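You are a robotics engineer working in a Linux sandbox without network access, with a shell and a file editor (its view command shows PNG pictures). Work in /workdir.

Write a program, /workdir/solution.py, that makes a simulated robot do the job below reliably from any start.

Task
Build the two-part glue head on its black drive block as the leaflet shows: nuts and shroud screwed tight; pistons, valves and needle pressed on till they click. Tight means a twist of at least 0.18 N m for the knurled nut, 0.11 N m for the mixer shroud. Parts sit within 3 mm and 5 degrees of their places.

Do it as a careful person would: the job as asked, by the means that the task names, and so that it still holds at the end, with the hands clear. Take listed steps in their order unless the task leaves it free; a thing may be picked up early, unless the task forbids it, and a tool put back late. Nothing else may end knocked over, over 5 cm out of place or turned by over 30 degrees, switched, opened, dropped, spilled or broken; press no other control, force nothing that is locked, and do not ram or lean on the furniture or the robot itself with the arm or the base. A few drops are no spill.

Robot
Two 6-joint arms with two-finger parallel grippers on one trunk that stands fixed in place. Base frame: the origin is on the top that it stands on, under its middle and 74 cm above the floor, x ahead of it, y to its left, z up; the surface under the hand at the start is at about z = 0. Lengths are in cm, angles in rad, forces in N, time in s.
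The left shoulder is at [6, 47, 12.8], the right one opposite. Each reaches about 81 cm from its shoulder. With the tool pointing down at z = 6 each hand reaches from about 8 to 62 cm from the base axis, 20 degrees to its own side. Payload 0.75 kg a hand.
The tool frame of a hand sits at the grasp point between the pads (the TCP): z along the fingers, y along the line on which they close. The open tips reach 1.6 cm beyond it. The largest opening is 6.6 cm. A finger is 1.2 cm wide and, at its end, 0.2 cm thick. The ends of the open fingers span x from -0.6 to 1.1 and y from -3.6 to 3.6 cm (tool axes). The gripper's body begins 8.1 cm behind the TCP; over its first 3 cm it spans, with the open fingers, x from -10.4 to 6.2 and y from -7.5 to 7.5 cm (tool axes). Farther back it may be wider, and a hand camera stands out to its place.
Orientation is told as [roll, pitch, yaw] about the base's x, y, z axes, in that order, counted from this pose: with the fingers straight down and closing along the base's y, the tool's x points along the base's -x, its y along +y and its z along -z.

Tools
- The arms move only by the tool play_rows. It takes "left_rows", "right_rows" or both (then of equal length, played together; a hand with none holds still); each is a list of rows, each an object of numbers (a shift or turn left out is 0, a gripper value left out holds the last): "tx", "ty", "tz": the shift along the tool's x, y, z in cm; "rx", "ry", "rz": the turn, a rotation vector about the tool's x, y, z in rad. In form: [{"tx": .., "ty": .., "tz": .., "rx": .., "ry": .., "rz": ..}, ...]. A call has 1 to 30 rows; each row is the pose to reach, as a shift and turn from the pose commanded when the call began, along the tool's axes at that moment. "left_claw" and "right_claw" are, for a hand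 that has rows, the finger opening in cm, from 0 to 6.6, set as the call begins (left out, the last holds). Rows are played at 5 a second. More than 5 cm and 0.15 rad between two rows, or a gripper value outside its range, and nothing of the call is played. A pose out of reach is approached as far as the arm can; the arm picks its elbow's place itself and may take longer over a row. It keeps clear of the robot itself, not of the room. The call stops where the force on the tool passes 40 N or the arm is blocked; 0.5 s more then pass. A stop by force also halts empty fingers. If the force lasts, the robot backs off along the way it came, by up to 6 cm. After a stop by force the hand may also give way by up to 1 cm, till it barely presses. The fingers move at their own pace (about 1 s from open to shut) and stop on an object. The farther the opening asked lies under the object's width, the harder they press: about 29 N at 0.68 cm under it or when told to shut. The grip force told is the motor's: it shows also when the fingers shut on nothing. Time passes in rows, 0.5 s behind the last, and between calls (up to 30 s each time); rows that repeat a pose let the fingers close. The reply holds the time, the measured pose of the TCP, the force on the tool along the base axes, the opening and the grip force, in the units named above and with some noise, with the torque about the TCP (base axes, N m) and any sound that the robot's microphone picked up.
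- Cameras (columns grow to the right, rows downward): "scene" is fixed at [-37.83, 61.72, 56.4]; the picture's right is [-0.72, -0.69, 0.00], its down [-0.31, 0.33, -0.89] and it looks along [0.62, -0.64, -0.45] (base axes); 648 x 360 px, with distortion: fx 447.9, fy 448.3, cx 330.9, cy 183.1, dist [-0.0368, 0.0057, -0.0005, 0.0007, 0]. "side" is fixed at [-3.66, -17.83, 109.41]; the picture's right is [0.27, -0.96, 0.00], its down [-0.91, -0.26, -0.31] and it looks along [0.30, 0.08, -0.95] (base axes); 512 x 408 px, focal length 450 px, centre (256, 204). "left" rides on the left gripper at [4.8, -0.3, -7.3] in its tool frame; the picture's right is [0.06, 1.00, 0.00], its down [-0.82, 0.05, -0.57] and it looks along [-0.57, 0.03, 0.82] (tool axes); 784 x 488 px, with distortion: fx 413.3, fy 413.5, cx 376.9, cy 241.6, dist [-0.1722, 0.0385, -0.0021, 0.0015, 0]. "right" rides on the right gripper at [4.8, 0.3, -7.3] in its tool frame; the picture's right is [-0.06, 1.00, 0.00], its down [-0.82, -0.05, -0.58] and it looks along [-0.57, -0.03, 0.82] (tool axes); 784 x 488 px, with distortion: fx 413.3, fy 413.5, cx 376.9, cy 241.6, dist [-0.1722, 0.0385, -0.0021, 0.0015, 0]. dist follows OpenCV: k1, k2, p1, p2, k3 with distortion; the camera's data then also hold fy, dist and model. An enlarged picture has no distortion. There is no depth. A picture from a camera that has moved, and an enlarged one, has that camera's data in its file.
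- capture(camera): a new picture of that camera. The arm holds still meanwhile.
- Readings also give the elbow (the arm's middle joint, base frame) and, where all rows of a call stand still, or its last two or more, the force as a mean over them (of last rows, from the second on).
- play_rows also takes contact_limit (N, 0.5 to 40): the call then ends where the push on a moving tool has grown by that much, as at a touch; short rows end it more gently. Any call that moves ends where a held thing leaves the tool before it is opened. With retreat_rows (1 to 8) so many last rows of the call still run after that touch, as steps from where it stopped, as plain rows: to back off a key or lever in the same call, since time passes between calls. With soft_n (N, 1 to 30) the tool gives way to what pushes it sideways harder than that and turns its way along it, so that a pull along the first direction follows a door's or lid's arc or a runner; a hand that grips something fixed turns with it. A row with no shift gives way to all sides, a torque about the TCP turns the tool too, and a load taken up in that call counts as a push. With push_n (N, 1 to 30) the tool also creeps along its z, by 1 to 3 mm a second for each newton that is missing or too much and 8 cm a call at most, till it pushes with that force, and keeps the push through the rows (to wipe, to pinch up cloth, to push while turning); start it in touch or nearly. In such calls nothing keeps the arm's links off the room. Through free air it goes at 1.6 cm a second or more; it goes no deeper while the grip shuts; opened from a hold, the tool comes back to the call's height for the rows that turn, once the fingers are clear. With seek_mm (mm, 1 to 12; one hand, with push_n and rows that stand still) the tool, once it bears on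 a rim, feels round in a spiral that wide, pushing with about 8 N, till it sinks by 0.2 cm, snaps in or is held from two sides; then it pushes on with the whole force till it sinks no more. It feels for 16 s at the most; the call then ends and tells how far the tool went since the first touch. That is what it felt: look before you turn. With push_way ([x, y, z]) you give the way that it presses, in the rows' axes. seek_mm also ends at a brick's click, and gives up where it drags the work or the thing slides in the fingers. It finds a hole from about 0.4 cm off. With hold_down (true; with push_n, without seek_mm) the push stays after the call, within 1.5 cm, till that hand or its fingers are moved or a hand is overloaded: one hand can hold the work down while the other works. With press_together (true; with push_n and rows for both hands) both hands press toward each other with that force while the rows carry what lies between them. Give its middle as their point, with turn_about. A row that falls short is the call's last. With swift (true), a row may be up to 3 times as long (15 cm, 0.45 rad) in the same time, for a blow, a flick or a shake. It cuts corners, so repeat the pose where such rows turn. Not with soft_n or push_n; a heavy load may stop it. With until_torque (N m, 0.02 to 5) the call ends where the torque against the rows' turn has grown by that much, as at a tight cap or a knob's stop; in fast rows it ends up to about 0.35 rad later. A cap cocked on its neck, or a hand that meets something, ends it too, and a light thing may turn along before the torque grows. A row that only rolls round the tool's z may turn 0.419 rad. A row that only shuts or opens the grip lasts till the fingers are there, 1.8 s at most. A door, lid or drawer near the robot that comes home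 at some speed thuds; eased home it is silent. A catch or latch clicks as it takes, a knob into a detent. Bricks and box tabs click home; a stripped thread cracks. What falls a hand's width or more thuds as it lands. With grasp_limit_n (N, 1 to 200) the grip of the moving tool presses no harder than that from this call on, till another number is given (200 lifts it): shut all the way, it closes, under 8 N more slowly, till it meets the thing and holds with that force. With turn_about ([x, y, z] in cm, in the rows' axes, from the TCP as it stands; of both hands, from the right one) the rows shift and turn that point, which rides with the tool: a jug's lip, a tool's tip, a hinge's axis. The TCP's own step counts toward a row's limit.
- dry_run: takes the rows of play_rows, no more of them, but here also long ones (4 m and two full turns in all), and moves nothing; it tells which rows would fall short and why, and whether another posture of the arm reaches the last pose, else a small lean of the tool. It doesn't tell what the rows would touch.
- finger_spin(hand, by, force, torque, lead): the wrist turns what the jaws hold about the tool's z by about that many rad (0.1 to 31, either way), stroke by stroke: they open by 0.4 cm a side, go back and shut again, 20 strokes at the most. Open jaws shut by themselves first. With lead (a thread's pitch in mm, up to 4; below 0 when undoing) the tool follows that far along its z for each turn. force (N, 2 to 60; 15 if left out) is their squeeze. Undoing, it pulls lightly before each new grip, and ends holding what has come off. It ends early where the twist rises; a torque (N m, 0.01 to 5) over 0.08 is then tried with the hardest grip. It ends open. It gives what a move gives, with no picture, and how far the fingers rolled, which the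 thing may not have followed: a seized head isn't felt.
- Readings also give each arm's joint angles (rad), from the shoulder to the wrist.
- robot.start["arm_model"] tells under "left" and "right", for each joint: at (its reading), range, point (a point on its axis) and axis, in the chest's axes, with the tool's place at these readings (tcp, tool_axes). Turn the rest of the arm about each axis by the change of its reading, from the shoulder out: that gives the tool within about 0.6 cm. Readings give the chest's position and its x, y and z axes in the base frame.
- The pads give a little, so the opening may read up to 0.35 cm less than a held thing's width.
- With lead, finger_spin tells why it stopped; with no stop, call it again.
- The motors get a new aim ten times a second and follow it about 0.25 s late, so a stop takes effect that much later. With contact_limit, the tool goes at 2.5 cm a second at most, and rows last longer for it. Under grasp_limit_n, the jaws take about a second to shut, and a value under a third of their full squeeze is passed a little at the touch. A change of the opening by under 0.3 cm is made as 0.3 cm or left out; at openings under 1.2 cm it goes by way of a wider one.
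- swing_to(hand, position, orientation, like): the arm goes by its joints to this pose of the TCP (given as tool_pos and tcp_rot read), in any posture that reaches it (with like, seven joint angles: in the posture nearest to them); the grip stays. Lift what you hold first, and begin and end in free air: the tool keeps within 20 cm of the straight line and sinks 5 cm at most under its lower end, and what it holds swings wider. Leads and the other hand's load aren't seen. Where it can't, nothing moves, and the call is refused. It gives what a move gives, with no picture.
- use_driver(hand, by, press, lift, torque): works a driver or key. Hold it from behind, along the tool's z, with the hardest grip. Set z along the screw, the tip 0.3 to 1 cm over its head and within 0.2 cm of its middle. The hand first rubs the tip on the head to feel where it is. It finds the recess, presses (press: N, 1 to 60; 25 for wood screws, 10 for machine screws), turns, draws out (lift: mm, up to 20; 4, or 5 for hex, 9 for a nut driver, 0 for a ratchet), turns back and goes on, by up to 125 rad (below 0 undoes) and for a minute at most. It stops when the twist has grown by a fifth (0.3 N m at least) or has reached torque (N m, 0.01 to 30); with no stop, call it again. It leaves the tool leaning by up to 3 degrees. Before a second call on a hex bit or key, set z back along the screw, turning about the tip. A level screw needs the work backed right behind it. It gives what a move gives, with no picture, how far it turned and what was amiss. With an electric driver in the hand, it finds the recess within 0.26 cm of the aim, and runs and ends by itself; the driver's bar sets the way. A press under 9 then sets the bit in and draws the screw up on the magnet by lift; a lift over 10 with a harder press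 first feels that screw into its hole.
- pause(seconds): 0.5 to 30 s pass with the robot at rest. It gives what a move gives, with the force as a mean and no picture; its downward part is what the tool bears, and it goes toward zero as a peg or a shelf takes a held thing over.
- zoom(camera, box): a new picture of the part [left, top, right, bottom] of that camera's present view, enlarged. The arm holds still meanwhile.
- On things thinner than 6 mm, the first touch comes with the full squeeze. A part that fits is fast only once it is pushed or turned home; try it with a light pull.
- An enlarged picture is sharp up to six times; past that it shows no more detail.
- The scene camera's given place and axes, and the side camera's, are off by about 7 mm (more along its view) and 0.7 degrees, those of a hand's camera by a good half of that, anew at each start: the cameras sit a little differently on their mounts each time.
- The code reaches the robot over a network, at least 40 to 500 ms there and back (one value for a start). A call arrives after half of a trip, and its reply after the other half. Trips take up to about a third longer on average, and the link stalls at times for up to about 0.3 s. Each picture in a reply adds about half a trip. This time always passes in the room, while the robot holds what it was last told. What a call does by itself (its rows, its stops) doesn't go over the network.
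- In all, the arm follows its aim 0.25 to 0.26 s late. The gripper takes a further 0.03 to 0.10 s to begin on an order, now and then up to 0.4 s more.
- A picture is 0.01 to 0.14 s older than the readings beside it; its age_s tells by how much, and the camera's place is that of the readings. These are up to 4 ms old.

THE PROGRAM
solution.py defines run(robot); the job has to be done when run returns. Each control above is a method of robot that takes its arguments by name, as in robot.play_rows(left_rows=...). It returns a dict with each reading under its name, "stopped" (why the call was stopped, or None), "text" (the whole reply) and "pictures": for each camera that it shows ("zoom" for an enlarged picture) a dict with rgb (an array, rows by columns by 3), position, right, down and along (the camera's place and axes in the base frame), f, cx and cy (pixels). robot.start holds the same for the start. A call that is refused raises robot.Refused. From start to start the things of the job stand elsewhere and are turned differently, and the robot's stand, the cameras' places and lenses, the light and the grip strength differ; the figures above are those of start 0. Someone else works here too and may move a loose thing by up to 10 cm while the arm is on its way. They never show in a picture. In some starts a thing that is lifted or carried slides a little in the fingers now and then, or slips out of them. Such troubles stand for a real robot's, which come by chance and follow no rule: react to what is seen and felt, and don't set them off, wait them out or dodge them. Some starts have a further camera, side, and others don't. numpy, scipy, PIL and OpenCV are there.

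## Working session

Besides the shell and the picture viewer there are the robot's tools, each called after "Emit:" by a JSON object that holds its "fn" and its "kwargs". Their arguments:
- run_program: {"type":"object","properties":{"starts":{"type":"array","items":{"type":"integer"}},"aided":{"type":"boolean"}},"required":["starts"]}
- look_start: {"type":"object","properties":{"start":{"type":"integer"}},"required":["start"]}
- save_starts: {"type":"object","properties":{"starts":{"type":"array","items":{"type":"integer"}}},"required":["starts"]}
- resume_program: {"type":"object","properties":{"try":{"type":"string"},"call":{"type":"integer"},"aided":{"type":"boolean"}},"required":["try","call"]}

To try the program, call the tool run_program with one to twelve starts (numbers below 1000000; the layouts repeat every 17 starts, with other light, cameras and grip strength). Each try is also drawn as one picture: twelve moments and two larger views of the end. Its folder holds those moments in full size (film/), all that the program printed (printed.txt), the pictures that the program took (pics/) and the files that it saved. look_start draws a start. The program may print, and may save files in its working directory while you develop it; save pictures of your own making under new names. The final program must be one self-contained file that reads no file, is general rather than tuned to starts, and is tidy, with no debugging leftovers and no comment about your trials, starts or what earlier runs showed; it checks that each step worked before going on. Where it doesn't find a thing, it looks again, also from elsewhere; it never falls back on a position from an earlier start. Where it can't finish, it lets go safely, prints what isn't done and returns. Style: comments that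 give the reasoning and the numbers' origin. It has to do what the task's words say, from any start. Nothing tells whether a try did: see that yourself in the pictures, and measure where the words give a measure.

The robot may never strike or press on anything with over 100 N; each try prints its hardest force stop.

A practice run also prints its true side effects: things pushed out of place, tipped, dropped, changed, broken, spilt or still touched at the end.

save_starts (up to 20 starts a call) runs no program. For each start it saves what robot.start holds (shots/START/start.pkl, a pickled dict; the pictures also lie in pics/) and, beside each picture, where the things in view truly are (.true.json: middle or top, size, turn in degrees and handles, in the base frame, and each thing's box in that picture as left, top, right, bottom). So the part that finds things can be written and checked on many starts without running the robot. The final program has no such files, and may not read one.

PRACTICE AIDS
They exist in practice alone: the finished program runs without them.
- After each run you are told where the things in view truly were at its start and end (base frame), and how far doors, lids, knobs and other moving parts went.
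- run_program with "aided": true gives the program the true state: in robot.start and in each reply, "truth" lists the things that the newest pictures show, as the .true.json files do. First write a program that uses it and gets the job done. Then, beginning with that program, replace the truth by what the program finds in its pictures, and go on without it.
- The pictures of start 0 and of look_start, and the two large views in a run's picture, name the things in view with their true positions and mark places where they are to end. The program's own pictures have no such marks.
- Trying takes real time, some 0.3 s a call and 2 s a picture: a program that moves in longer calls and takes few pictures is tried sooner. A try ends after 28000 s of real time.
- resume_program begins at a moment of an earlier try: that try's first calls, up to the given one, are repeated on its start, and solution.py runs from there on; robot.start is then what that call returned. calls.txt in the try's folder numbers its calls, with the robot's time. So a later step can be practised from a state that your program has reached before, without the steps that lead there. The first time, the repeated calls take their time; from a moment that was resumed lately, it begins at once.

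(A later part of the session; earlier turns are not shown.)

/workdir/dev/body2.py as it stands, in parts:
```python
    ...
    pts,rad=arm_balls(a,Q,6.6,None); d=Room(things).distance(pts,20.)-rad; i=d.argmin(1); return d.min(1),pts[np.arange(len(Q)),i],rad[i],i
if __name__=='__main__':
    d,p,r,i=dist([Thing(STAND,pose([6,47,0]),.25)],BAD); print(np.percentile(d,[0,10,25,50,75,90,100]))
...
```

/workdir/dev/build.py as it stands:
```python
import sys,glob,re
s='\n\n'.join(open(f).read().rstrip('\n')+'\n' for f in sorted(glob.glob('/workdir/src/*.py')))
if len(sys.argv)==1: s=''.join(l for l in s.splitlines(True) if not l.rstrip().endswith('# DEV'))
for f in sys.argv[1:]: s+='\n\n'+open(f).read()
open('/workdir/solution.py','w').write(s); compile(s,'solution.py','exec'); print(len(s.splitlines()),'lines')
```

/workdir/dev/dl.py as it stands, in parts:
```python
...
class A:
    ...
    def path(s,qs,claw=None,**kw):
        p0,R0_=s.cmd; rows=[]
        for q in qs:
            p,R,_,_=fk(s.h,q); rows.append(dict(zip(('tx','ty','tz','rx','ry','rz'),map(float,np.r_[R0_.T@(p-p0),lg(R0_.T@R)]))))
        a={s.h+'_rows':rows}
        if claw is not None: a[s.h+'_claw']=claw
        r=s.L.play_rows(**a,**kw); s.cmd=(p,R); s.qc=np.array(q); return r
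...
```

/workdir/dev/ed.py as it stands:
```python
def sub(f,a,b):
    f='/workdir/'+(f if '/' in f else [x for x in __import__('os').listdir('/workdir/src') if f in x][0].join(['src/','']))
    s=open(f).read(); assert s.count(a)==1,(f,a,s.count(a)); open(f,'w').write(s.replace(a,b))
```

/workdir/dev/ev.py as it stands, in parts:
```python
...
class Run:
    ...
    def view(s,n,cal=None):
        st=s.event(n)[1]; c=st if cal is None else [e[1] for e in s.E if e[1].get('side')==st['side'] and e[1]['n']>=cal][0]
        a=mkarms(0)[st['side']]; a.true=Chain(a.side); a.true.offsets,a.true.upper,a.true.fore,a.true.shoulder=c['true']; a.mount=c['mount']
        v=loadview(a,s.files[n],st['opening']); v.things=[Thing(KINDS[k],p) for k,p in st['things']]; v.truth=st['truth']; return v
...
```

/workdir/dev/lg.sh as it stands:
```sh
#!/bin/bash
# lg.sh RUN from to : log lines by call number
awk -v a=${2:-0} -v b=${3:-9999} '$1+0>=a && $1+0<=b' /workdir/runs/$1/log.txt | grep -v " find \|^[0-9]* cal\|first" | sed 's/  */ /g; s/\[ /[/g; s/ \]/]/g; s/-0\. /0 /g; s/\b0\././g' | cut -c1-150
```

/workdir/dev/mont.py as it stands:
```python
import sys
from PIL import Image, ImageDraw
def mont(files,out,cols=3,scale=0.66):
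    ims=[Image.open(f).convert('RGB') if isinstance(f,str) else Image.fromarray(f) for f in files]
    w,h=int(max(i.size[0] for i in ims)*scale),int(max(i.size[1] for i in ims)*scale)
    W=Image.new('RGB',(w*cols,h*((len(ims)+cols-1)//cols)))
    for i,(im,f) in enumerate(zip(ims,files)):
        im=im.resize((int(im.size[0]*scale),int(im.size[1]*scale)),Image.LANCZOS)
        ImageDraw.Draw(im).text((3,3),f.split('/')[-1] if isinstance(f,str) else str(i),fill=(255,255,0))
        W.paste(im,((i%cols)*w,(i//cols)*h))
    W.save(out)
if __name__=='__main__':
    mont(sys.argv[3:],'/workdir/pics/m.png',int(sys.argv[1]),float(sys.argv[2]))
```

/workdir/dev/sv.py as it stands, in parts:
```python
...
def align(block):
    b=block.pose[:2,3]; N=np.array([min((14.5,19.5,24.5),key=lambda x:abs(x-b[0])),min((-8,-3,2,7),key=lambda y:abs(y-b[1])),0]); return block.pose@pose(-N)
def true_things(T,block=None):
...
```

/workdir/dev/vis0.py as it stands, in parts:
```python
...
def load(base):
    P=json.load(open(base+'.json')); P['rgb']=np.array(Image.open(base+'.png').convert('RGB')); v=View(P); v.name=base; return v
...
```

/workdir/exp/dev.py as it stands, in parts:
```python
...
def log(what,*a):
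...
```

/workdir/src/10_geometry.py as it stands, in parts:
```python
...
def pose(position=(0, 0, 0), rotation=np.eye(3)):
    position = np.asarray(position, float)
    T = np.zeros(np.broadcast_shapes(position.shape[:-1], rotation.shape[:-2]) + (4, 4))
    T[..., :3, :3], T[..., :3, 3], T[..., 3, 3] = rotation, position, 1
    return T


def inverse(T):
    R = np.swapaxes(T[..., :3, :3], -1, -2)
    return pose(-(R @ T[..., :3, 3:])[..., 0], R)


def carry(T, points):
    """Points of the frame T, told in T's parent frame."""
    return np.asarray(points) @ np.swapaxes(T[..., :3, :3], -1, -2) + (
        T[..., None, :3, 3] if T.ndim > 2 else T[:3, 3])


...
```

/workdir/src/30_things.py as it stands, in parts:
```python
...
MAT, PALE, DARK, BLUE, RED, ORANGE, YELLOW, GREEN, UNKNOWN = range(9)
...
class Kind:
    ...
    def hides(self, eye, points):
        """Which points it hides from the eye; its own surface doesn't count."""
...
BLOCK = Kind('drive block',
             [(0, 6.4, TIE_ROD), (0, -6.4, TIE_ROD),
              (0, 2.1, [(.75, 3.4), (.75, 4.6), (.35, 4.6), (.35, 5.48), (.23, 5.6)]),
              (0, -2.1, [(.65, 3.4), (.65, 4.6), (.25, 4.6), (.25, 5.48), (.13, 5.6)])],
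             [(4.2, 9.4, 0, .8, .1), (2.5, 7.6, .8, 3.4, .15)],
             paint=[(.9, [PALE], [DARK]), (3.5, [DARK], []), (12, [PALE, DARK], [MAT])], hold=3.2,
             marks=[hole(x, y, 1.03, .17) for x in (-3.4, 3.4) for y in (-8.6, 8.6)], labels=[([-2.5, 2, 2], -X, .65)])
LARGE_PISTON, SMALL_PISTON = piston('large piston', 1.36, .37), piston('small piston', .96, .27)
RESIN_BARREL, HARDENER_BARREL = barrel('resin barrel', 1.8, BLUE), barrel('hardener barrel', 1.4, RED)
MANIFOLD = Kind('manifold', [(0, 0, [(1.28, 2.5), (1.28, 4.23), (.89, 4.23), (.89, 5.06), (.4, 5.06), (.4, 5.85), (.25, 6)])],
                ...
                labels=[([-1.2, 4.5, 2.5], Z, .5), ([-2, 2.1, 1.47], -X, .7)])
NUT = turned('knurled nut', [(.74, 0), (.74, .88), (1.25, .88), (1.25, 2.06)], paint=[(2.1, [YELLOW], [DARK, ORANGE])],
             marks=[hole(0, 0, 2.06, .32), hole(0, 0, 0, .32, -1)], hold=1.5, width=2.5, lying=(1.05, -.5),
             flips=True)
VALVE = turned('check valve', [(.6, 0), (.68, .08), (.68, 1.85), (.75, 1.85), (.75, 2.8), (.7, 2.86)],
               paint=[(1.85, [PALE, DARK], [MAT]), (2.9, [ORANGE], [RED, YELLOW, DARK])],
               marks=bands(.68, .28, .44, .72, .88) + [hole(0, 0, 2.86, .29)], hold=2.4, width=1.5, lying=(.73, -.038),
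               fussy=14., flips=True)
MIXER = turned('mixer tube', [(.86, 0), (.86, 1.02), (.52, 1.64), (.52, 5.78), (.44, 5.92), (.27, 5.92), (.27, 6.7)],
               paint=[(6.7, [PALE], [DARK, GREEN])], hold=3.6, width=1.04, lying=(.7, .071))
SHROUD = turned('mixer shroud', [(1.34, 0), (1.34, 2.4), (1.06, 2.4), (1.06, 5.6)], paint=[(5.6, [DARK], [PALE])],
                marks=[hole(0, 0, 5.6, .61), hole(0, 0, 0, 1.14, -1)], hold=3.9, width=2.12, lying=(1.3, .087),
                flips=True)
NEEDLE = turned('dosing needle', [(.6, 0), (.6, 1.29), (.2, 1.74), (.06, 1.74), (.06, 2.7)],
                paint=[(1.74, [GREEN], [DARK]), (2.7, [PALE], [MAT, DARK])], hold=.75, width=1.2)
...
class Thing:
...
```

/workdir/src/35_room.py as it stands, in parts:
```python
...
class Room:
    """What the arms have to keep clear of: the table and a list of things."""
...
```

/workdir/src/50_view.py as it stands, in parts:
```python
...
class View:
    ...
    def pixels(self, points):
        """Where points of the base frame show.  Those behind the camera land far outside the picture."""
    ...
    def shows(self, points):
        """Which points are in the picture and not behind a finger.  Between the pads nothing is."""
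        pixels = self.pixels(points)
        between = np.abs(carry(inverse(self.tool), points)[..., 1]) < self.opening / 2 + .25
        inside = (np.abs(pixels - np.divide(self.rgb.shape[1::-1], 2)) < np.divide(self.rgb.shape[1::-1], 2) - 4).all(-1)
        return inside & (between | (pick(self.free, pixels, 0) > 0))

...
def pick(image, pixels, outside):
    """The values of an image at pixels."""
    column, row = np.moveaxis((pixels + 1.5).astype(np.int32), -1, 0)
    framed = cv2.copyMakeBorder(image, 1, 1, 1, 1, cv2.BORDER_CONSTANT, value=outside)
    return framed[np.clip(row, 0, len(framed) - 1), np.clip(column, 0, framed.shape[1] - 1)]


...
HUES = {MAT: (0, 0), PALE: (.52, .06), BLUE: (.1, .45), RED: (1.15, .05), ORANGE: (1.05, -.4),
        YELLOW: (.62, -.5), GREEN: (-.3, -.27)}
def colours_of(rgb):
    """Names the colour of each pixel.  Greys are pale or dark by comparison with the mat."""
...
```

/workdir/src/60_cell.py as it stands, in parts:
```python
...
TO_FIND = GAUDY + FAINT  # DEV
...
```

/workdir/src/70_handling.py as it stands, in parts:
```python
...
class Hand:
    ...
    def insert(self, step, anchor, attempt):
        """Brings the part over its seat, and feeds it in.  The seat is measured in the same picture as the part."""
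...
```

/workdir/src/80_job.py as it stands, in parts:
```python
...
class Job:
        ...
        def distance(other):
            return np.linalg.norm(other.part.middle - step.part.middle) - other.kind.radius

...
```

View /tmp/a.png

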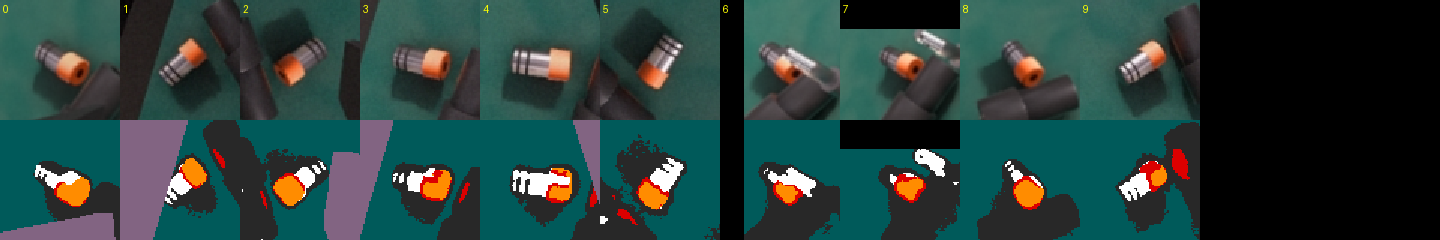

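```bash
cd /workdir/dev && cat > hue.py <<'E'
"""labelled pixels from the survey views of finished runs -> hue.pkl"""
from ft import *
out={}
for d in sorted(glob.glob('/workdir/runs/02[79]_*')+glob.glob('/workdir/runs/031_*')):
    name=os.path.basename(d); s=int(name.split('start')[1])
    if s in out: continue
    r=Run(name); pics=[e[1] for e in r.E if e[0]=='picture']; B=[e for e in r.E if e[0]=='before']
    n1=B[0][1]['n'] if B else pics[-1]['n']; things=r.view(n1).things; block=[t for t in things if t.kind is BLOCK][0]; A=align(block); T={}
    for p in pics[:30]:
        for o in p['truth']: T[(o['name'],tuple(round(x) for x in o['centre']))]=o
    allt=[t for t in things if t.kind not in TO_FIND]+[Thing(t.kind,A@t.pose) for t in true_things(list(T.values()))]
    for k in (SHROUD,VALVE,NEEDLE):
        if any(t.kind is k for t in things): allt=[t for t in allt if t.kind is not k]+[t for t in things if t.kind is k]
    room=Room(allt); G=np.mgrid[8:40:.4,-36:36:.4,:1].reshape(3,-1).T; dist=room.distance(G+[0,0,.3]); G=G[(dist>.15)&(dist<2)]; rows=[]
    for p in pics[:30]:
        if p['n']>=n1: break
        v=r.view(p['n'],cal=min(n1,[q['n'] for q in pics if q['side']==p['side']][-1]))
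        if v.pose[2,3]<28: continue
        eye=v.pose[:3,3]
        def vis(P,skip=None):
            ok=v.shows(P)&(pick(v.free,v.pixels(P),0)>0)
            for o in allt:
                if o is not skip:
                    for e in ([0,0,0],[.25,0,0],[-.25,0,0],[0,.25,0],[0,-.25,0]): ok&=~o.kind.hides(carry(inverse(o.pose),eye),carry(inverse(o.pose),P+e))
            x=v.pixels(P[ok]).round().astype(int); return v.rgb[x[:,1],x[:,0]]
        L={'mat':vis(G[::3])}
        for t in things:
            if t.kind in (SHROUD,LARGE_PISTON,NUT,RESIN_BARREL,HARDENER_BARREL,NEEDLE,VALVE,MIXER):
                z={VALVE:(2.2,2.6),NEEDLE:(.4,1.)}.get(t.kind,(.3*t.kind.height,.9*t.kind.height))
                P=carry(t.pose,np.c_[np.random.uniform(-.2,.2,(30,2))*t.kind.width,np.random.uniform(*z,30)]); L[t.kind.name]=np.r_[L.get(t.kind.name,np.zeros((0,3),np.uint8)),vis(P,t)]
        rows.append((p['side'],v.rgb[::8,::8].copy(),v.free[::8,::8].copy(),L))
    out[s]=rows; print(s,end=' ',flush=True)
pickle.dump(out,open('hue.pkl','wb'))
E
OMP_NUM_THREADS=1 timeout 560 python3 hue.py
```

```text
0 1 10 11 3 4 6 7 8 9 12 13 14 15 16 2 5 19 22 23 25 26 27 28 29 30 31 32 33 
```

```bash
cd /workdir/dev && cat > hue2.py <<'E'
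from sv import *
D=pickle.load(open('hue.pkl','rb'))
def ref(img,off):
    l=np.log(img.reshape(-1,3)+np.float32(10)); r,g,b=l.T; m=(g-r>.2)&(np.abs(g-b-.08)<.25)
    return np.median(np.r_[np.log(img.reshape(-1,3)[m]+np.float32(off)),np.log([[50.+off,90+off,83+off]]*40)],axis=0)
if __name__=='__main__':
  off=float(sys.argv[1])
  for s,rows in D.items():
    o=[]
    for side in('left','right'):
        F={}
        for sd,img,free,L in rows:
            if sd!=side: continue
            m=ref(img,off)
            for k,p in L.items():
                l=np.log(p+np.float32(off))-m; F.setdefault(k,[]).append(np.c_[l[:,0]-l[:,1],l[:,2]-l[:,1],l.mean(1)])
        if not F: continue
        F={k:np.concatenate(v) for k,v in F.items()}; mat=F['mat']; sh=mat[mat[:,2]<-.25]
        f=lambda k,q: np.percentile(F[k][:,0],q) if len(F.get(k,[])) else np.nan
        o.append('mat r/g %.2f | shadow n%2.0f%% red %.2f %.2f lit90 %.2f | shroud %.2f %.2f pist %.2f'%(m[0]-m[1],100*len(sh)/len(mat),*(np.percentile(sh[:,0],[50,90]) if len(sh) else (0,0)),np.percentile(mat[mat[:,2]>-.25,0],90),f('mixer shroud',15),f('mixer shroud',50),f('large piston',50)))
    print('%2d'%s,o[-1].replace('0.','.'))
E
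python3 hue2.py 10
```

```text
 0 mat r/g -.52 | shadow n 7% red .03 .12 lit90 .11 | shroud .51 .53 pist nan
 1 mat r/g -.51 | shadow n 4% red .04 .13 lit90 .10 | shroud .50 .51 pist nan
10 mat r/g -.47 | shadow n 9% red .04 .13 lit90 .09 | shroud .48 .51 pist nan
11 mat r/g -.45 | shadow n 5% red .04 .17 lit90 .10 | shroud .50 .52 pist nan
 3 mat r/g -.50 | shadow n14% red .03 .11 lit90 .12 | shroud .52 .54 pist nan
 4 mat r/g -.46 | shadow n13% red .06 .14 lit90 .12 | shroud .49 .53 pist nan
 6 mat r/g -.51 | shadow n14% red .02 .09 lit90 .10 | shroud .51 .53 pist nan
 7 mat r/g -.59 | shadow n16% red .05 .16 lit90 .13 | shroud .55 .57 pist nan
 8 mat r/g -.51 | shadow n 7% red .02 .10 lit90 .11 | shroud .51 .52 pist nan
 9 mat r/g -.57 | shadow n12% red .04 .11 lit90 .11 | shroud .51 .52 pist nan
12 mat r/g -.57 | shadow n 2% red .01 .10 lit90 .10 | shroud .51 .53 pist nan
13 mat r/g -.53 | shadow n 6% red .02 .12 lit90 .11 | shroud .49 .50 pist nan
14 mat r/g -.57 | shadow n 9% red .05 .14 lit90 .10 | shroud .48 .51 pist nan
15 mat r/g -.48 | shadow n12% red .05 .12 lit90 .11 | shroud .50 .51 pist nan
16 mat r/g -.59 | shadow n19% red .08 .18 lit90 .14 | shroud .58 .60 pist nan
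 2 mat r/g -.55 | shadow n 4% red .04 .15 lit90 .09 | shroud .49 .51 pist nan
 5 mat r/g -.50 | shadow n 4% red .04 .35 lit90 .12 | shroud nan nan pist nan
19 mat r/g -.51 | shadow n 5% red .03 .14 lit90 .10 | shroud .49 .51 pist nan
22 mat r/g -.60 | shadow n14% red .06 .13 lit90 .12 | shroud .53 .56 pist nan
23 mat r/g -.51 | shadow n10% red .03 .10 lit90 .11 | shroud .52 .54 pist nan
25 mat r/g -.44 | shadow n12% red .04 .12 lit90 .12 | shroud .51 .54 pist nan
26 mat r/g -.47 | shadow n11% red .07 .14 lit90 .13 | shroud .51 .52 pist nan
27 mat r/g -.52 | shadow n14% red .04 .13 lit90 .12 | shroud .51 .55 pist nan
28 mat r/g -.69 | shadow n34% red .21 .34 lit90 .23 | shroud nan nan pist nan
29 mat r/g -.44 | shadow n23% red .06 .23 lit90 .13 | shroud .51 .53 pist nan
30 mat r/g -.51 | shadow n11% red .03 .11 lit90 .11 | shroud .51 .53 pist nan
31 mat r/g -.62 | shadow n18% red .03 .12 lit90 .14 | shroud .51 .54 pist nan
32 mat r/g -.47 | shadow n17% red .06 .13 lit90 .11 | shroud .50 .53 pist nan
33 mat r/g -.49 | shadow n12% red .03 .11 lit90 .12 | shroud .54 .56 pist nan
```

```bash
cd /workdir/dev && cat > hue3.py <<'E'
from hue2 import *
for s,rows in D.items():
    o=[]
    for side in('left','right'):
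        F={}
        for sd,img,free,L in rows:
            if sd!=side: continue
            m=ref(img,10); L=dict(L); L['fing']=img[cv2.erode(1-free,np.ones((3,3),np.uint8))>0]
            for k,p in L.items():
                if not len(p): continue
                l=np.log(p+np.float32(10))-m; F.setdefault(k,[]).append(np.median(np.c_[l[:,0]-l[:,1],l[:,2]-l[:,1]],axis=0))
        f=lambda k: '%.2f,%.2f'%tuple(np.median(F[k],axis=0)) if k in F else '   -    '
        if side=='right' and 'fing' in F: o.append(' '.join(k[:4]+' '+f(k) for k in('fing','mixer shroud','hardener barrel','knurled nut','check valve','dosing needle'))+' sd %.2f'%np.std(np.array(F['fing'])[:,0]))
    if s in (0,7,9,16,22,25,28,29,31,14): print('%2d'%s,' | '.join(o).replace('0.','.'))
E
python3 hue3.py
```

```text
 0 fing .51,.04 mixe .53,.10 hard    -     knur    -     chec 1.14,-.48 dosi -.50,-.32 sd .01
 7 fing .57,.05 mixe .57,.09 hard    -     knur    -     chec 1.32,-.62 dosi -.52,-.33 sd .02
 9 fing .52,.05 mixe .52,.10 hard    -     knur    -     chec 1.20,-.57 dosi -.56,-.34 sd .02
14 fing .52,.05 mixe .51,.09 hard    -     knur    -     chec 1.27,-.69 dosi -.48,-.32 sd .02
16 fing .59,.03 mixe .60,.09 hard    -     knur    -     chec 1.27,-.65 dosi -.48,-.33 sd .03
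22 fing .56,.06 mixe .56,.09 hard    -     knur    -     chec 1.21,-.61 dosi -.48,-.33 sd .02
25 fing .54,.05 mixe .54,.10 hard    -     knur    -     chec 1.22,-.54 dosi -.50,-.32 sd .02
28 fing .70,.06 mixe    -     hard    -     knur    -     chec 1.35,-.51 dosi    -     sd .04
29 fing .55,.05 mixe .54,.09 hard    -     knur    -     chec 1.33,-.77 dosi -.66,-.35 sd .06
31 fing .54,.05 mixe .54,.09 hard    -     knur    -     chec 1.31,-.66 dosi -.40,-.30 sd .04
```

```bash
cd /workdir && cat > /tmp/e.py <<'E'
import sys; sys.path.insert(0,'/workdir/dev')
from ed import sub
sub('50_view','colours_of(self.rgb)','colours_of(self.rgb, self.free == 0)')
sub('50_view','''def colours_of(rgb):
    """Names the colour of each pixel.  Greys are pale or dark by comparison with the mat."""''','''def colours_of(rgb, fingers):
    """Names the colour of each pixel.  Greys are pale or dark by comparison with the mat.

    How strong the colours are is told by how far the grey of the fingers lies from the mat's green.
    """''')
sub('50_view','''    colours = np.array(list(HUES)''','''    red *= HUES[PALE][0] / np.clip(np.median(red[fingers]), .48, .9)
    colours = np.array(list(HUES)''')
sub('56_find','''[colour for _, own, _ in kind.paint for colour in own]] = -1   # blue: it is on a bin
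''','''[colour for _, own, _ in kind.paint for colour in own]] = -1   # blue: it is on a bin
    counts[1::2, DARK] *= .3   # may be its shadow
''')
E
python3 /tmp/e.py; python3 dev/build.py exp/dev.py; cat dev/inb.py; cat dev/inh.py | head -30
```

```text
2063 lines
from inh import *
H={'rig':([.2,.05,.2,.012,.015,.012],32),'tight':([.2,.05,.2,.02,.035,.02],32),'med':([.25,.05,.25,.03,.12,.03],48),'wide':([.5,.06,.7,.03,.3,.03],160),'far':([.5,.06,.7,.015,.02,.015],100)}
rows=[]
for r,e,first in cases(sys.argv[1:]):
    k=KINDS[e[2]['kind']]; v=r.view(e[1]['n']); R=e[2]['frame'][:3,:3]
    p,pt=truth_err(e[1],k,e[2]['prior'])
    if p is None or abs(pt)>90: continue
    row=dict(run=r.d[-11:],n=e[1]['n'],kind=k.name,first=first,lean=np.degrees(np.arccos(-R[2,2])),prior=(p@R,pt,0,np.zeros(6)))
    for h,(play,starts) in H.items():
        f=Fit(Thing(k,e[2]['prior']),[v],e[2]['frame'],play,starts=starts); a,t=truth_err(e[1],k,f.pose); row[h]=(a@R,t,f.quality,getattr(f,'motion',np.zeros(6)))
    rows.append(row)
pickle.dump(rows,open('inb.pkl','wb'))
for kind in sorted({r['kind'] for r in rows}):
    S=[r for r in rows if r['kind']==kind and r['first']]
    print(kind[:12].ljust(12),len(S),' | '.join('%s %.2f/%.2f %.1f/%.0f q%.2f'%(h,np.mean([np.linalg.norm(r[h][0]) for r in S]),np.max([np.linalg.norm(r[h][0]) for r in S]),np.mean([abs(r[h][1]) for r in S]),np.max([abs(r[h][1]) for r in S]),np.min([r[h][2] for r in S])) for h in ['prior',*H]))
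from ev import *
import re
def cases(pats):
    for pat in pats:
      for d in sorted(glob.glob('/workdir/runs/'+pat)):
        r=Run(os.path.basename(d)); last=None
        for e in r.E:
            if e[0]=='before': last=None
            if e[0]=='in hand':
                yield r,e,last is None; last=e
def truth_err(st,kind,where):
    B=[p for k,p in st['things'] if k=='drive block'][0]; b=B[:2,3]
    N=np.array([min((14.5,19.5,24.5),key=lambda x:abs(x-b[0])),min((-8,-3,2,7),key=lambda y:abs(y-b[1])),0]); A=B@pose(-N)
    t=[o for o in st['truth'] if o['name']==kind.name]
    if not t: return None,None
    m=Thing(kind,where).middle; o=min(t,key=lambda o:np.linalg.norm(carry(A,o['centre'])-m))
    return m-carry(A,o['centre'])+[0,0,.11],np.degrees(np.arccos(np.clip(where[2,2],-1,1)))-o['tilt']
if __name__=='__main__':
    for r,e,first in cases(sys.argv[1:]):
        k=KINDS[e[2]['kind']]; R=e[2]['frame'][:3,:3]
        (p,pt),(f,ft)=truth_err(e[1],k,e[2]['prior']),truth_err(e[1],k,e[2]['pose'])
        if p is None or not first: continue
        if max(np.linalg.norm(p),np.linalg.norm(f))>.3 or max(abs(pt),abs(ft))>2.6:
            print(r.d[-11:],e[1]['n'],k.name[:12],'lean %.0f'%np.degrees(np.arccos(-R[2,2])),'prior',(p@R).round(1),'%.0f'%pt,'fit',(f@R).round(1),'%.0f'%ft,'q %.2f'%e[2]['quality'])
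```

```bash
cd /workdir/dev && (OMP_NUM_THREADS=1 timeout 560 python3 inb.py '027_*' '029_*' '031_*' > /tmp/inb.txt &) ; OMP_NUM_THREADS=1 python3 inh.py '029_*' '031_*'; sleep 100; cat /tmp/inb.txt
```

```text
029_start10 163 large piston lean 12 prior [ 0.2 -0.1 -0.4] 0 fit [-0.  -0.1  0.1] 2 q 0.68
029_start11 553 check valve lean 0 prior [ 0.2  0.  -0.2] -1 fit [0.  0.1 0. ] 0 q 0.65
029_start14 80 check valve lean 10 prior [ 0.1 -0.2 -0.2] 1 fit [ 0.1 -0.3 -0.2] 1 q 0.69
029_start15 73 check valve lean 2 prior [ 0.2  0.2 -0.1] -0 fit [ 0.2  0.3 -0.3] 1 q 0.56
/029_start2 103 large piston lean 50 prior [-0.1 -0.1  0.2] -5 fit [-0.2 -0.1  0.2] -6 q 0.52
/029_start2 124 large piston lean 55 prior [-0.1  0.  -0.1] -172 fit [0.  0.1 0. ] -171 q 0.58
/029_start8 590 dosing needl lean 40 prior [-0.2 -0.   0.2] 3 fit [ 0.1  0.  -0.1] 2 q 0.52
031_start19 116 large piston lean 35 prior [ 0.1 -0.1  0.1] -12 fit [-0.  -0.1  0.2] -9 q 0.48
031_start23 410 check valve lean 1 prior [ 0.1 -0.  -0.3] -0 fit [-0. -0. -0.] 0 q 0.66
031_start23 479 mixer shroud lean 67 prior [-0.1  0.   0.1] -5 fit [-0.1  0.   0.1] -1 q 0.58
031_start25 153 resin barrel lean 25 prior [-0.1  0.  -0.3] -2 fit [-0.2  0.   0. ] -2 q 0.59
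031_start25 562 dosing needl lean 37 prior [ 0.  0. -0.] -1 fit [-0.1 -0.   0.4] 1 q 0.63
031_start26 437 mixer tube lean 12 prior [-0.   0.  -0.1] 0 fit [-0.2 -0.   0.2] 1 q 0.38
031_start29 433 mixer tube lean 1 prior [ 0.1 -0.1  0.1] -0 fit [-0.1 -0.1  0.3] -0 q 0.40
031_start29 539 dosing needl lean 1 prior [ 0.   0.1 -0.1] -3 fit [ 0.   0.1 -0.1] -3 q 0.61
031_start31 98 dosing needl lean 26 prior [-0.2 -0.  -0. ] 3 fit [ 0.  -0.  -0.1] 2 q 0.61
031_start31 483 mixer tube lean 12 prior [-0.1  0.  -0. ] 0 fit [-0.2 -0.   0.4] 1 q 0.30
031_start32 259 manifold lean 0 prior [ 0.1 -0.  -0.3] -5 fit [-0. -0.  0.] -0 q 0.54
031_start32 539 mixer shroud lean 45 prior [-0.2  0.   0.3] 0 fit [-0.1 -0.   0.1] 1 q 0.58
031_start33 175 manifold lean 35 prior [ 0.1  0.1 -0.4] 0 fit [-0.1  0.1  0.1] 0 q 0.61
check valve  109 prior 0.16/0.42 0.7/4 q0.00 | rig 0.13/0.40 0.6/3 q0.45 | tight 0.13/0.41 0.6/2 q0.44 | med 0.14/0.41 1.2/8 q0.44 | wide 0.15/0.63 2.1/17 q0.44 | far 0.13/0.41 0.5/2 q0.45
dosing needl 25 prior 0.14/0.26 1.5/4 q0.00 | rig 0.13/0.24 1.3/4 q0.49 | tight 0.15/0.28 1.2/4 q0.52 | med 0.15/0.30 1.3/7 q0.52 | wide 0.16/0.31 1.3/7 q0.52 | far 0.16/0.54 1.2/3 q0.51
hardener bar 22 prior 0.08/0.17 0.4/1 q0.00 | rig 0.08/0.16 0.4/1 q0.54 | tight 0.09/0.16 0.5/2 q0.55 | med 0.09/0.18 0.5/2 q0.54 | wide 0.09/0.23 0.6/3 q0.55 | far 0.09/0.16 0.5/2 q0.55
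knurled nut  41 prior 0.10/0.21 0.4/1 q0.00 | rig 0.08/0.21 0.4/1 q0.57 | tight 0.08/0.22 0.6/1 q0.57 | med 0.09/0.24 0.9/4 q0.58 | wide 0.09/0.24 0.9/4 q0.57 | far 0.08/0.22 0.5/1 q0.57
large piston 29 prior 0.15/0.45 0.9/12 q0.00 | rig 0.08/0.29 1.2/12 q0.46 | tight 0.09/0.27 1.4/9 q0.49 | med 0.09/0.24 2.2/15 q0.48 | wide 0.13/0.25 6.6/21 q0.42 | far 0.09/0.29 1.2/11 q0.47
manifold     22 prior 0.13/0.43 0.5/5 q0.00 | rig 0.09/0.16 0.3/1 q0.44 | tight 0.09/0.16 0.3/1 q0.44 | med 0.09/0.16 0.3/1 q0.44 | wide 0.09/0.16 0.3/1 q0.44 | far 0.09/0.16 0.3/1 q0.45
mixer shroud 26 prior 0.15/0.38 0.8/5 q0.00 | rig 0.14/0.25 0.5/1 q0.46 | tight 0.14/0.25 0.5/1 q0.45 | med 0.14/0.25 0.5/1 q0.46 | wide 0.14/0.25 0.5/1 q0.46 | far 0.14/0.25 0.5/1 q0.46
mixer tube   27 prior 0.19/1.08 0.4/1 q0.00 | rig 0.15/0.78 0.5/1 q0.22 | tight 0.16/0.80 0.7/4 q0.22 | med 0.19/0.77 1.0/7 q0.24 | wide 0.20/0.93 1.3/9 q0.24 | far 0.17/0.71 0.5/1 q0.22
resin barrel 22 prior 0.13/0.30 0.4/2 q0.00 | rig 0.09/0.17 0.5/2 q0.52 | tight 0.09/0.16 0.5/2 q0.52 | med 0.10/0.20 0.6/2 q0.52 | wide 0.10/0.19 0.6/2 q0.52 | far 0.09/0.17 0.5/2 q0.52
small piston 23 prior 0.10/0.19 0.4/3 q0.00 | rig 0.09/0.22 0.8/2 q0.55 | tight 0.09/0.22 1.1/3 q0.55 | med 0.10/0.22 1.6/5 q0.49 | wide 0.12/0.28 4.9/10 q0.47 | far 0.09/0.22 0.9/3 q0.55
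```

```bash
cd /workdir && dev/lg.sh 031_start26 436 480 | cut -c1-110; echo; dev/lg.sh 031_start30 236 290 | cut -c1-110
```

```text
437 in hand q .38 a 54 [-.15 -.02 .31] [.5 -1. .1] err [.1 -.08 -.39] tilt 1/0 
437 anchor q .53 a 79 [-.03 0 -.14] [0 -.1 .2] err [-.07 -.01 .05] tilt 0/0 
442 entry [.16 -.01 .76] [-.3 -.1] B -3 .9 
443 entry [. 0 .7] [-.4 .1] B -3 .9 
444 down [-.13 .11 .74] [.5 .2] B -9 .9 
445 shove [-.21 -.2 .45] [-.4 .3] B 6 .9 
446 press 7 [-.21 -.19 .45] [-.5 .4] B 9 .9 
447 press 11 [-.14 -.08 .46] [-.6 .4] B 13 .9 
448 press 15 [-.12 -.04 .45] [-.7 .6] B 16 .9 
448 TROUBLE Trouble('it did not go home')
452 in hand q .40 a 54 [-.06 .01 -.01] [.1 -1.5 .] err [.13 -.05 -.38] tilt 1/1 
452 anchor q .56 a 90 [-.02 -.03 -.01] [. . .1] err [-.03 .02 -.08] tilt 0/0 
459 entry [-.13 -.01 1.17] [.1 .] B -9 .9 
460 entry [-.01 .13 .84] [.4 -.3] B -9 .9 
461 down [. .08 .59] [.4 .1] B 4 .9 
462 press 7 [-.01 .05 .58] [.3 .2] B 9 .9 
463 press 11 [-.03 -.02 .57] [.2 .2] B 12 .9 
464 press 15 [-.04 -.03 .56] [.2 .2] B 17 .9 
464 TROUBLE Trouble('it did not go home')
468 in hand q .36 a 53 [-.15 -.07 .15] [.2 -1.2 .] err [.19 -.2 -.6] tilt 1/2 
468 anchor q .55 a 114 [0 -.04 .08] [0 .1 -.] err [0 .02 -.16] tilt 0/0 
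473 entry [-.05 .04 1.08] [.2 .2] B -9 .9 
474 entry [.16 .04 .83] [.1 -.2] B -8 .9 
475 down [.03 -.07 .43] [-.1 .] B -7 .9 
476 press 7 [.14 -.22 -.43] [-1.1 .3] B 2 .9 
480 seated q .25 a 40 [.01 .02 -.37] [-.1 -.4 .] err [-.01 .02 -.46] tilt 0/0 c .97

237 before q .88 a 36 [.04 .01 -.02] [0 0 -.] err [.14 -.11 -.09] tilt 0/0 
241 gripped 2.44 [0 . .12] B -2
244 in hand q .72 a 38 [-.14 .02 -.11] [.1 .4 .] err [.02 -.01 -.19] tilt 1/0 
244 anchor q .68 a 94 [-.06 . -.14] [-.1 .2 .] 
249 entry [-.03 -.02 1.31] [-.4 -.2] B -9 2.44 
250 entry [.05 -.08 1.28] [-.4 -.5] B -9 2.44 
251 down [-.02 -.07 .94] [-.5 .2] B 5 2.44 
252 shove [-.02 -.08 .93] [-.6 .4] B 13 2.44 
253 press 7 [-.01 -.08 .93] [-.5 .3] B 12 2.44 
253 TROUBLE Trouble('it did not go home')
257 in hand q .71 a 38 [.01 0 -.01] [.2 .1 .1] err [. -.03 -.16] tilt 1/1 
257 anchor q .69 a 91 [-.06 .01 -.12] [-.1 .2 .1] 
265 entry [.1 -.07 2.03] [.8 -3.3] B -9 2.44 
266 entry [.09 -.05 2.05] [.8 -3.2] B -8 2.44 
267 down [-.16 .07 .97] [. .7] B 7 2.44 
268 shove [-.16 .06 .96] [. .7] B 13 2.44 
268 TROUBLE Trouble('it did not go in')
272 in hand q .71 a 38 [0 0 .] [-.1 . -.] err [-.03 -.02 -.23] tilt 0/1 
272 anchor q .68 a 90 [-.07 -.02 -.11] [0 .2 .] 
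281 entry [-.02 -.03 1.17] [.2 .3] B -2 2.44 
282 entry [.04 .03 1.06] [.3 .2] B -3 2.44 
283 down [.1 -.07 .85] [0 -.3] B -8 2.44 
284 press 7 [.1 .08 .38] [.5 -.1] B 4 2.44 
289 seated q .54 a 42 [. -.01 -.1] [.3 .1 -.] err [. -.02 -.17] tilt 0/0 c .97
```

```bash
cd /workdir && dev/lg.sh 031_start30 470 560 | cut -c1-110; echo; dev/lg.sh 031_start31 405 425 | cut -c1-150;  echo; dev/lg.sh 031_start25 400 435 | cut -c1-110; echo;  dev/lg.sh 031_start27 495 520 | cut -c1-110
```

```text
470 gripped 1.34 [-.08 -.06 -.16] B -1
473 in hand q .65 a 45 [.04 . -.03] [-.1 -.5 -.1] err [.11 -.15 -.04] tilt 1/1 
479 PLAN check valve [23.5 30. 1.4] left lean 0 cost 1.1 (.3 .8) seat
481 before q .57 a 56 [-.19 .1 .04] [. . .] err [. -.12 -.06] tilt 0/0 
486 gripped 1.37 [-.09 .06 .03] B 1
489 in hand q .63 a 77 [-.16 .01 -.04] [-.7 .1 -.] err [.02 0 -.19] tilt 2/2 
489 anchor q .42 a 90 [.01 -.04 .13] [. -.1 .] err [.01 -.04 -.2] tilt 0/0 
491 entry [.11 -.03 1.05] [.6 .3] B 1 1.37 
492 entry [.11 -.03 1.01] [.7 .4] B 2 1.37 
493 down [.08 -.02 .94] [-.4 -.3] B -6 1.37 
494 shove [.08 .17 .63] [.4 -.2] B 8 1.37 
495 press 9 [.07 .19 .59] [.5 -.2] B 11 1.37 
496 press 12 [.08 .16 .48] [.7 -.2] B 16 1.37 
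502 seated q .63 a 44 [0 .03 .36] [-2. -1.1 .] err [-.03 -.02 .06] tilt 2/4 c .61
513 TROUBLE Trouble('it did not click')
515 seated q .63 a 45 [-.03 .02 .31] [-2.5 -1. .] err [-.06 -.02 .01] tilt 3/5 c .64
520 push 7 [.02 .02 -.2] [-.2 .1] B 10 .0 
521 push 10 [-.03 -.04 -.29] [-.3 .2] B 14 .0 
522 push 13 [-.06 -.05 -.31] [-.2 .2] B 18 .0 
523 push 16 [-.09 -.05 -.38] [-.5 .3] B 23 .0 
524 push 19 [-.09 -.03 -.4] [-.4 .3] B 28 .0 
525 push 22 [-.1 -.02 -.41] [-.6 .4] B 31 .0 
526 push 25 [-.11 -.01 -.41] [-.8 .4] B 35 .0 
527 ! stopped in row 3 (right hand): the force on the tool passed its limit at 43 N (the readings are from aft
527 push 28 [-.16 .01 -.35] [-.8 .3] B -1 .0 
529 TROUBLE Trouble('it did not click')
529 PLAN check valve [24.75 .03 11.] right lean 0 cost 2.1 (1.0 1.1) seat
531 before q .53 a 46 [-.14 .11 .03] [0 0 .] err [-.04 .02 -.07] tilt 0/5 
535 gripped 1.37 [.06 .03 .05] B 1
538 in hand q .65 a 72 [.04 -.01 -.04] [.4 1.4 -.] err [.02 .02 -.08] tilt 1/1 
538 anchor q .38 a 105 [.04 -.02 .07] [.2 -.2 .1] err [-.01 -.01 -.15] tilt 0/0 
547 entry [-.11 -.03 1.36] [.5 .1] B -10 1.37 
548 entry [.18 -.03 1.39] [.6 -.6] B -6 1.37 
549 down [. .02 .8] [.5 .2] B 5 1.37 
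550 press 9 [.02 -.01 .47] [.1 .3] B 10 1.37 
551 ! heard: snap
551 press 12 [.03 . .03] [-.3 .5] B 12 1.37 CLICK
554 DONE check valve 878.2
554 PLAN check valve [9.69 -14.89 .65] right lean -134 * cost 18.8 (1.7 1.2) ('lay', array([24.3 , -25.79]))
556 before q .63 a 74 [-.05 .06 .04] [. .4 -4.9] err [.05 -.02 -.01] tilt 88/88 

405 before q .56 a 59 [-.09 -.05 .05] [0 . .] err [.1 .09 -.05] tilt 0/0 
409 gripped 1.37 [.09 -.08 .1] B 1
412 in hand q .59 a 76 [-.08 -.01 .07] [-1. -.5 -.] err [-.08 .06 -.16] tilt 1/0 
412 anchor q .43 a 107 [.09 -.04 .02] [-.1 -.3 -.1] err [-.04 -.01 -.11] tilt 0/0 
415 ! right hand out of reach, approached as far as the arm can: row 1 (row 1: the arm would meet the robot's body; 
415 TROUBLE Trouble('the hand met something')
419 in hand q .58 a 76 [-.01 0 .01] [.5 .2 .] err [-.05 .01 -.15] tilt 1/1 
419 anchor q .40 a 106 [.09 -.04 .01] [-.1 -.3 .] err [-.03 -.02 -.1] tilt 0/0 
424 entry [.16 .2 1.33] [.3 -.2] B -2 1.37 
425 entry [-.01 . 1.] [0 .1] B -2 1.37 

405 PLAN check valve [23.5 30. 1.4] left lean 0 cost 1.1 (.3 .8) seat
407 before q .70 a 58 [.01 -.15 .03] [. 0 .] err [-.07 -.05 -.07] tilt 0/0 
411 gripped 1.36 [.02 -.11 .1] B 0
414 in hand q .75 a 74 [.18 0 .04] [-.4 .3 .] err [-.05 -.03 -.06] tilt 1/1 
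414 anchor q .55 a 90 [-.02 -.03 .1] [.1 -.1 .1] err [-.03 -.02 -.18] tilt 0/0 
415 entry [.19 -.13 1.28] [.6 .3] B 5 1.36 
415 entry [.19 -.13 1.28] [.6 .3] B 5 1.36 
416 down [.18 -.19 1.28] [-1.1 -.2] B 7 1.36 
417 shove [.14 -.08 1.18] [-.3 .] B 19 1.39 
417 TROUBLE Trouble('it did not go in')
421 in hand q .71 a 74 [. 0 -.06] [-.1 -.4 .] err [-.01 -.01 -.06] tilt 0/0 
421 anchor q .51 a 103 [0 . .03] [.1 -.1 .1] err [-.02 -.01 -.11] tilt 0/0 
427 entry [.01 .01 1.27] [.8 .4] B -1 1.36 
428 entry [.01 0 1.13] [.8 .1] B 2 1.36 
429 down [-.1 .09 .94] [-.2 .2] B -6 1.36 
430 shove [-.1 .09 .5] [.1 .2] B 7 1.36 
431 press 9 [-.08 .09 .45] [. .2] B 10 1.36 
432 press 12 [-.09 .1 .35] [.2 .3] B 15 1.36 
433 ! heard: snap
435 DONE check valve 775.5
435 PLAN check valve [39.03 -2.27 .62] left lean -55 cost 13.9 (5.5 .5) ('stand', array([23.5, 30.]))

500 seated q .55 a 64 [-.02 .03 -.11] [-.1 0 -.] err [-.03 .04 -.18] tilt 0/0 c .95
512 TROUBLE Trouble('the fingers did not get round it')
514 seated q .52 a 68 [-.04 .04 .12] [1.4 .3 -.] err [-.03 -.03 .05] tilt 1/0 c .87
519 stroke 5.48 tw -.01 [.04 .1 -.01] 2.07
```

```bash
cd /workdir/dev && cat > cr.py <<'E'
from ev import *
r=Run(sys.argv[1]); a,b=int(sys.argv[2]),int(sys.argv[3])
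for e in r.E:
    if e[0]=='creep' and a<=e[1]['n']<=b:
        n=e[1]['n']; m,B,bias=e[2]; c=[c for c in r.calls[:n] if c[0]=='play_rows'][-1]; side='left' if 'left_rows' in c[1] else 'right'
        print(n,'miss',m[:3],np.degrees(m[3:]).round(1),'B %.0f'%B,'bias',bias[:3],np.degrees(bias[3:]).round(1),np.delete(c[2][side+'_joint angles'],2).round(3).tolist(),len(c[1][side+'_rows']))
E
for a in "031_start30 257 266" "031_start30 502 513" "031_start27 500 512" "031_start25 413 416"; do echo $a; python3 cr.py $a | sed 's/  */ /g; s/\b0\././g'; done
```

```text
031_start30 257 266
257 miss [ . .23 -.84] [ 1.1 -.1 -.6] B -10 bias [-.11 .07 .15] [ . -. -.1] [1.026, .599, .983, .342, 1.785, .995] 1
258 miss [-.04 .15 -.63] [-. 1.7 .2] B -8 bias [-.12 .13 .1 ] [ .2 -.2 .2] [1.044, .599, .983, .307, 1.784, 1.0] 2
259 miss [-.15 .15 -.53] [-.6 2.9 -.3] B -8 bias [-.21 .19 .11] [ .3 .3 -.2] [1.051, .597, .986, .288, 1.777, 1.016] 2
260 miss [-.11 .12 -.51] [-.8 3.3 -.1] B -9 bias [-.26 .15 .06] [ .4 .2 -.2] [1.056, .595, .986, .279, 1.777, 1.016] 2
261 miss [-.09 .12 -.53] [-.9 3.3 . ] B -8 bias [-.28 .12 .04] [ .4 .2 -.1] [1.056, .595, .986, .278, 1.778, 1.016] 2
262 miss [-.02 .14 -.53] [-.9 3.4 . ] B -9 bias [-.24 .14 .05] [ .4 .3 -.1] [1.058, .595, .986, .278, 1.778, 1.018] 2
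263 miss [-.01 .15 -.54] [-.9 3.4 . ] B -8 bias [-.18 .15 .05] [ .3 .4 -. ] [1.058, .595, .986, .278, 1.778, 1.018] 2
031_start30 502 513
504 miss [-.28 -.12 -.63] [-.4 . .1] B -1 bias [ .14 -.39 -.9 ] [-1.1 .7 -.9] [1.183, .569, 1.004, -.012, 1.607, -.002] 3
505 miss [-.15 .12 -.15] [ .3 -.2 .2] B -1 bias [-.01 -.28 -.71] [-1. .6 -.7] [1.185, .569, 1.021, -.012, 1.604, .0] 2
506 miss [-.05 .11 .05] [ .3 -.1 . ] B 0 bias [-.05 -.17 -.6 ] [-.9 .6 -.7] [1.187, .567, 1.03, -.014, 1.595, .0] 2
507 miss [-.05 .11 .05] [ .3 -.1 -. ] B 0 bias [-.1 -.06 -.6 ] [-.6 .5 -.7] [1.187, .567, 1.03, -.014, 1.595, .0] 2
508 miss [-.05 .11 .04] [ .3 -.1 -. ] B -0 bias [-.15 .05 -.62] [-.4 .4 -.7] [1.187, .567, 1.03, -.014, 1.595, .0] 2
509 miss [-.05 .07 .04] [ .2 -.1 -. ] B 0 bias [-.19 .11 -.62] [-.3 .4 -.7] [1.187, .567, 1.03, -.014, 1.593, .0] 2
510 miss [-.05 .07 .04] [ .2 -.1 -. ] B 1 bias [-.24 .18 -.62] [-.2 .4 -.7] [1.187, .567, 1.03, -.014, 1.593, .0] 2
031_start27 500 512
502 miss [-.47 .13 -2.94] [ 3.3 1.7 -.8] B 18 bias [ .21 .12 -1.35] [ 1.9 .6 -.6] [1.117, .236, 1.353, .035, 1.485, 2.756] 4
505 miss [-.49 .09 -2.86] [ 2.8 1.3 -.7] B 33 bias [ .21 .12 -1.35] [ 1.9 .6 -.6] [1.115, .243, 1.342, .037, 1.499, 2.752] 2
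508 miss [-.49 .09 -2.8 ] [ 2.5 1.3 -.6] B 32 bias [ .21 .12 -1.35] [ 1.9 .6 -.6] [1.115, .248, 1.335, .035, 1.508, 2.752] 2
031_start25 413 416
415 miss [-.19 .13 .17] [-.6 -.3 -.4] B 5 bias [-.27 .15 -1.97] [ 2. .9 -.8] [1.173, .559, 1.038, .079, 1.527, -.236] 2
```

```bash
cd /workdir/dev && cat > st.py <<'E'
from ev import *
D=[];B=[]
for d in sorted(sum((glob.glob('/workdir/runs/'+p) for p in sys.argv[1:]),[])):
    r=Run(os.path.basename(d)); last=None
    for e in r.E:
        if e[0]=='picture': D.append((d[-7:],e[1]['n'],np.linalg.norm(e[2][:3]),e[2]))
        if e[0]=='creep':
            if last is None or e[1]['n']>last+1: B.append((d[-7:],e[1]['n'],np.linalg.norm(e[2][2][:3]),e[2][2],e[2][0]))
            last=e[1]['n']
print(len(D),np.percentile([x[2] for x in D],[50,90,97,99,100]),len(B),np.percentile([x[2] for x in B],[50,90,97,99,100]))
for x in sorted(D,key=lambda x:-x[2])[:8]: print(x[0],x[1],x[3])
for x in sorted(B,key=lambda x:-x[2])[:14]: print(x[0],x[1],'bias',x[3][:3],'miss',x[4][:3])
E
python3 st.py '031_*'; cat calls.py; python3 calls.py 031_start25 411 416
```

```text
980 [0.08 0.18 0.27 0.29 0.32] 443 [0.41 1.07 1.26 1.38 2.  ]
start19 49 [ 0.07 -0.09 -0.3  -0.   -0.    0.  ]
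start19 85 [ 0.02 -0.03 -0.31 -0.   -0.   -0.  ]
start19 416 [-0.01 -0.01 -0.31  0.   -0.    0.  ]
start19 446 [ 0.18  0.03 -0.25  0.   -0.   -0.  ]
start19 45 [-0.08 -0.   -0.29  0.    0.    0.  ]
start19 308 [ 0.14  0.06 -0.25  0.    0.   -0.  ]
start19 59 [ 0.01  0.02 -0.29  0.    0.   -0.  ]
start19 321 [ 0.16 -0.03 -0.25  0.   -0.   -0.  ]
start25 415 bias [-0.27  0.15 -1.97] miss [-0.19  0.13  0.17]
start30 727 bias [-0.19 -1.07 -1.24] miss [ 0.22 -0.06 -0.84]
start32 449 bias [-0.31  0.58 -1.44] miss [-0.07  0.   -0.62]
start22 301 bias [-0.47 -0.   -1.41] miss [-0.44  0.15 -1.42]
start29 434 bias [-0.04  0.01 -1.38] miss [-0.26 -0.05 -0.89]
start22 500 bias [-0.01 -0.05 -1.37] miss [-0.22  0.11 -0.58]
start27 502 bias [ 0.21  0.12 -1.35] miss [-0.47  0.13 -2.94]
start27 505 bias [ 0.21  0.12 -1.35] miss [-0.49  0.09 -2.86]
start27 508 bias [ 0.21  0.12 -1.35] miss [-0.49  0.09 -2.8 ]
start25 563 bias [-0.11 -0.69 -1.16] miss [-0.01 -0.06 -0.61]
start27 430 bias [-0.16  0.33 -1.27] miss [ 0.01  0.19 -0.69]
start29 548 bias [-0.25 -0.57 -1.15] miss [ 0.18 -0.16 -0.57]
start30 490 bias [-0.15  0.45 -1.18] miss [-0.    0.02  0.32]
start29 540 bias [-0.38 -0.51 -1.08] miss [-0.03 -0.03 -0.56]
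import pickle,sys,glob,numpy as np
np.set_printoptions(precision=2,suppress=True,linewidth=200)
E,C=pickle.load(open(glob.glob('/workdir/runs/'+sys.argv[1])[0]+'/events.pkl','rb'))
for n in range(int(sys.argv[2]),int(sys.argv[3])+1):
    name,k,r=C[n-1]
    h='left' if 'left_rows' in k or k.get('camera')=='left' else 'right'
    rows=k.get(h+'_rows',[{}])
    print(n,name[:4],h[0],len(rows),np.array([rows[-1].get(x,0) for x in('tx','ty','tz','rx','ry','rz')]),{a:b for a,b in k.items() if 'rows' not in a and a!='camera'} or '',r.get(h+'_tool_pos'),r.get(h+'_contact_force'),r.get(h+'_opening'),r.get('stopped') or '',r.get('heard') or '')
411 play l 5 [0. 0. 0. 0. 0. 0.] {'left_claw': 0.0, 'grasp_limit_n': 200} [23.5, 29.15, 3.72] [1.5, -1.1, 5.4] 1.36  
412 play l 2 [-0.41 -0.07 -3.16  0.   -0.02  0.01]  [23.33, 29.46, 6.12] [-0.7, -0.5, -6.4] 1.36  
413 play l 14 [-21.95 -20.87  -8.8    0.04   0.     0.63]  [24.75, -0.59, 17.44] [1.9, -5.0, 4.1] 1.36  
414 capt l 1 [0 0 0 0 0 0]  None None None  
415 play l 2 [-0.01 -0.47  3.73  0.03  0.04 -0.01]  [24.42, -0.9, 14.36] [3.6, -6.0, 11.8] 1.36  
416 play l 2 [ 0.05  0.06  0.05 -0.01 -0.03  0.  ]  [24.39, -0.86, 14.39] [3.2, -7.7, 14.7] 1.36  
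```

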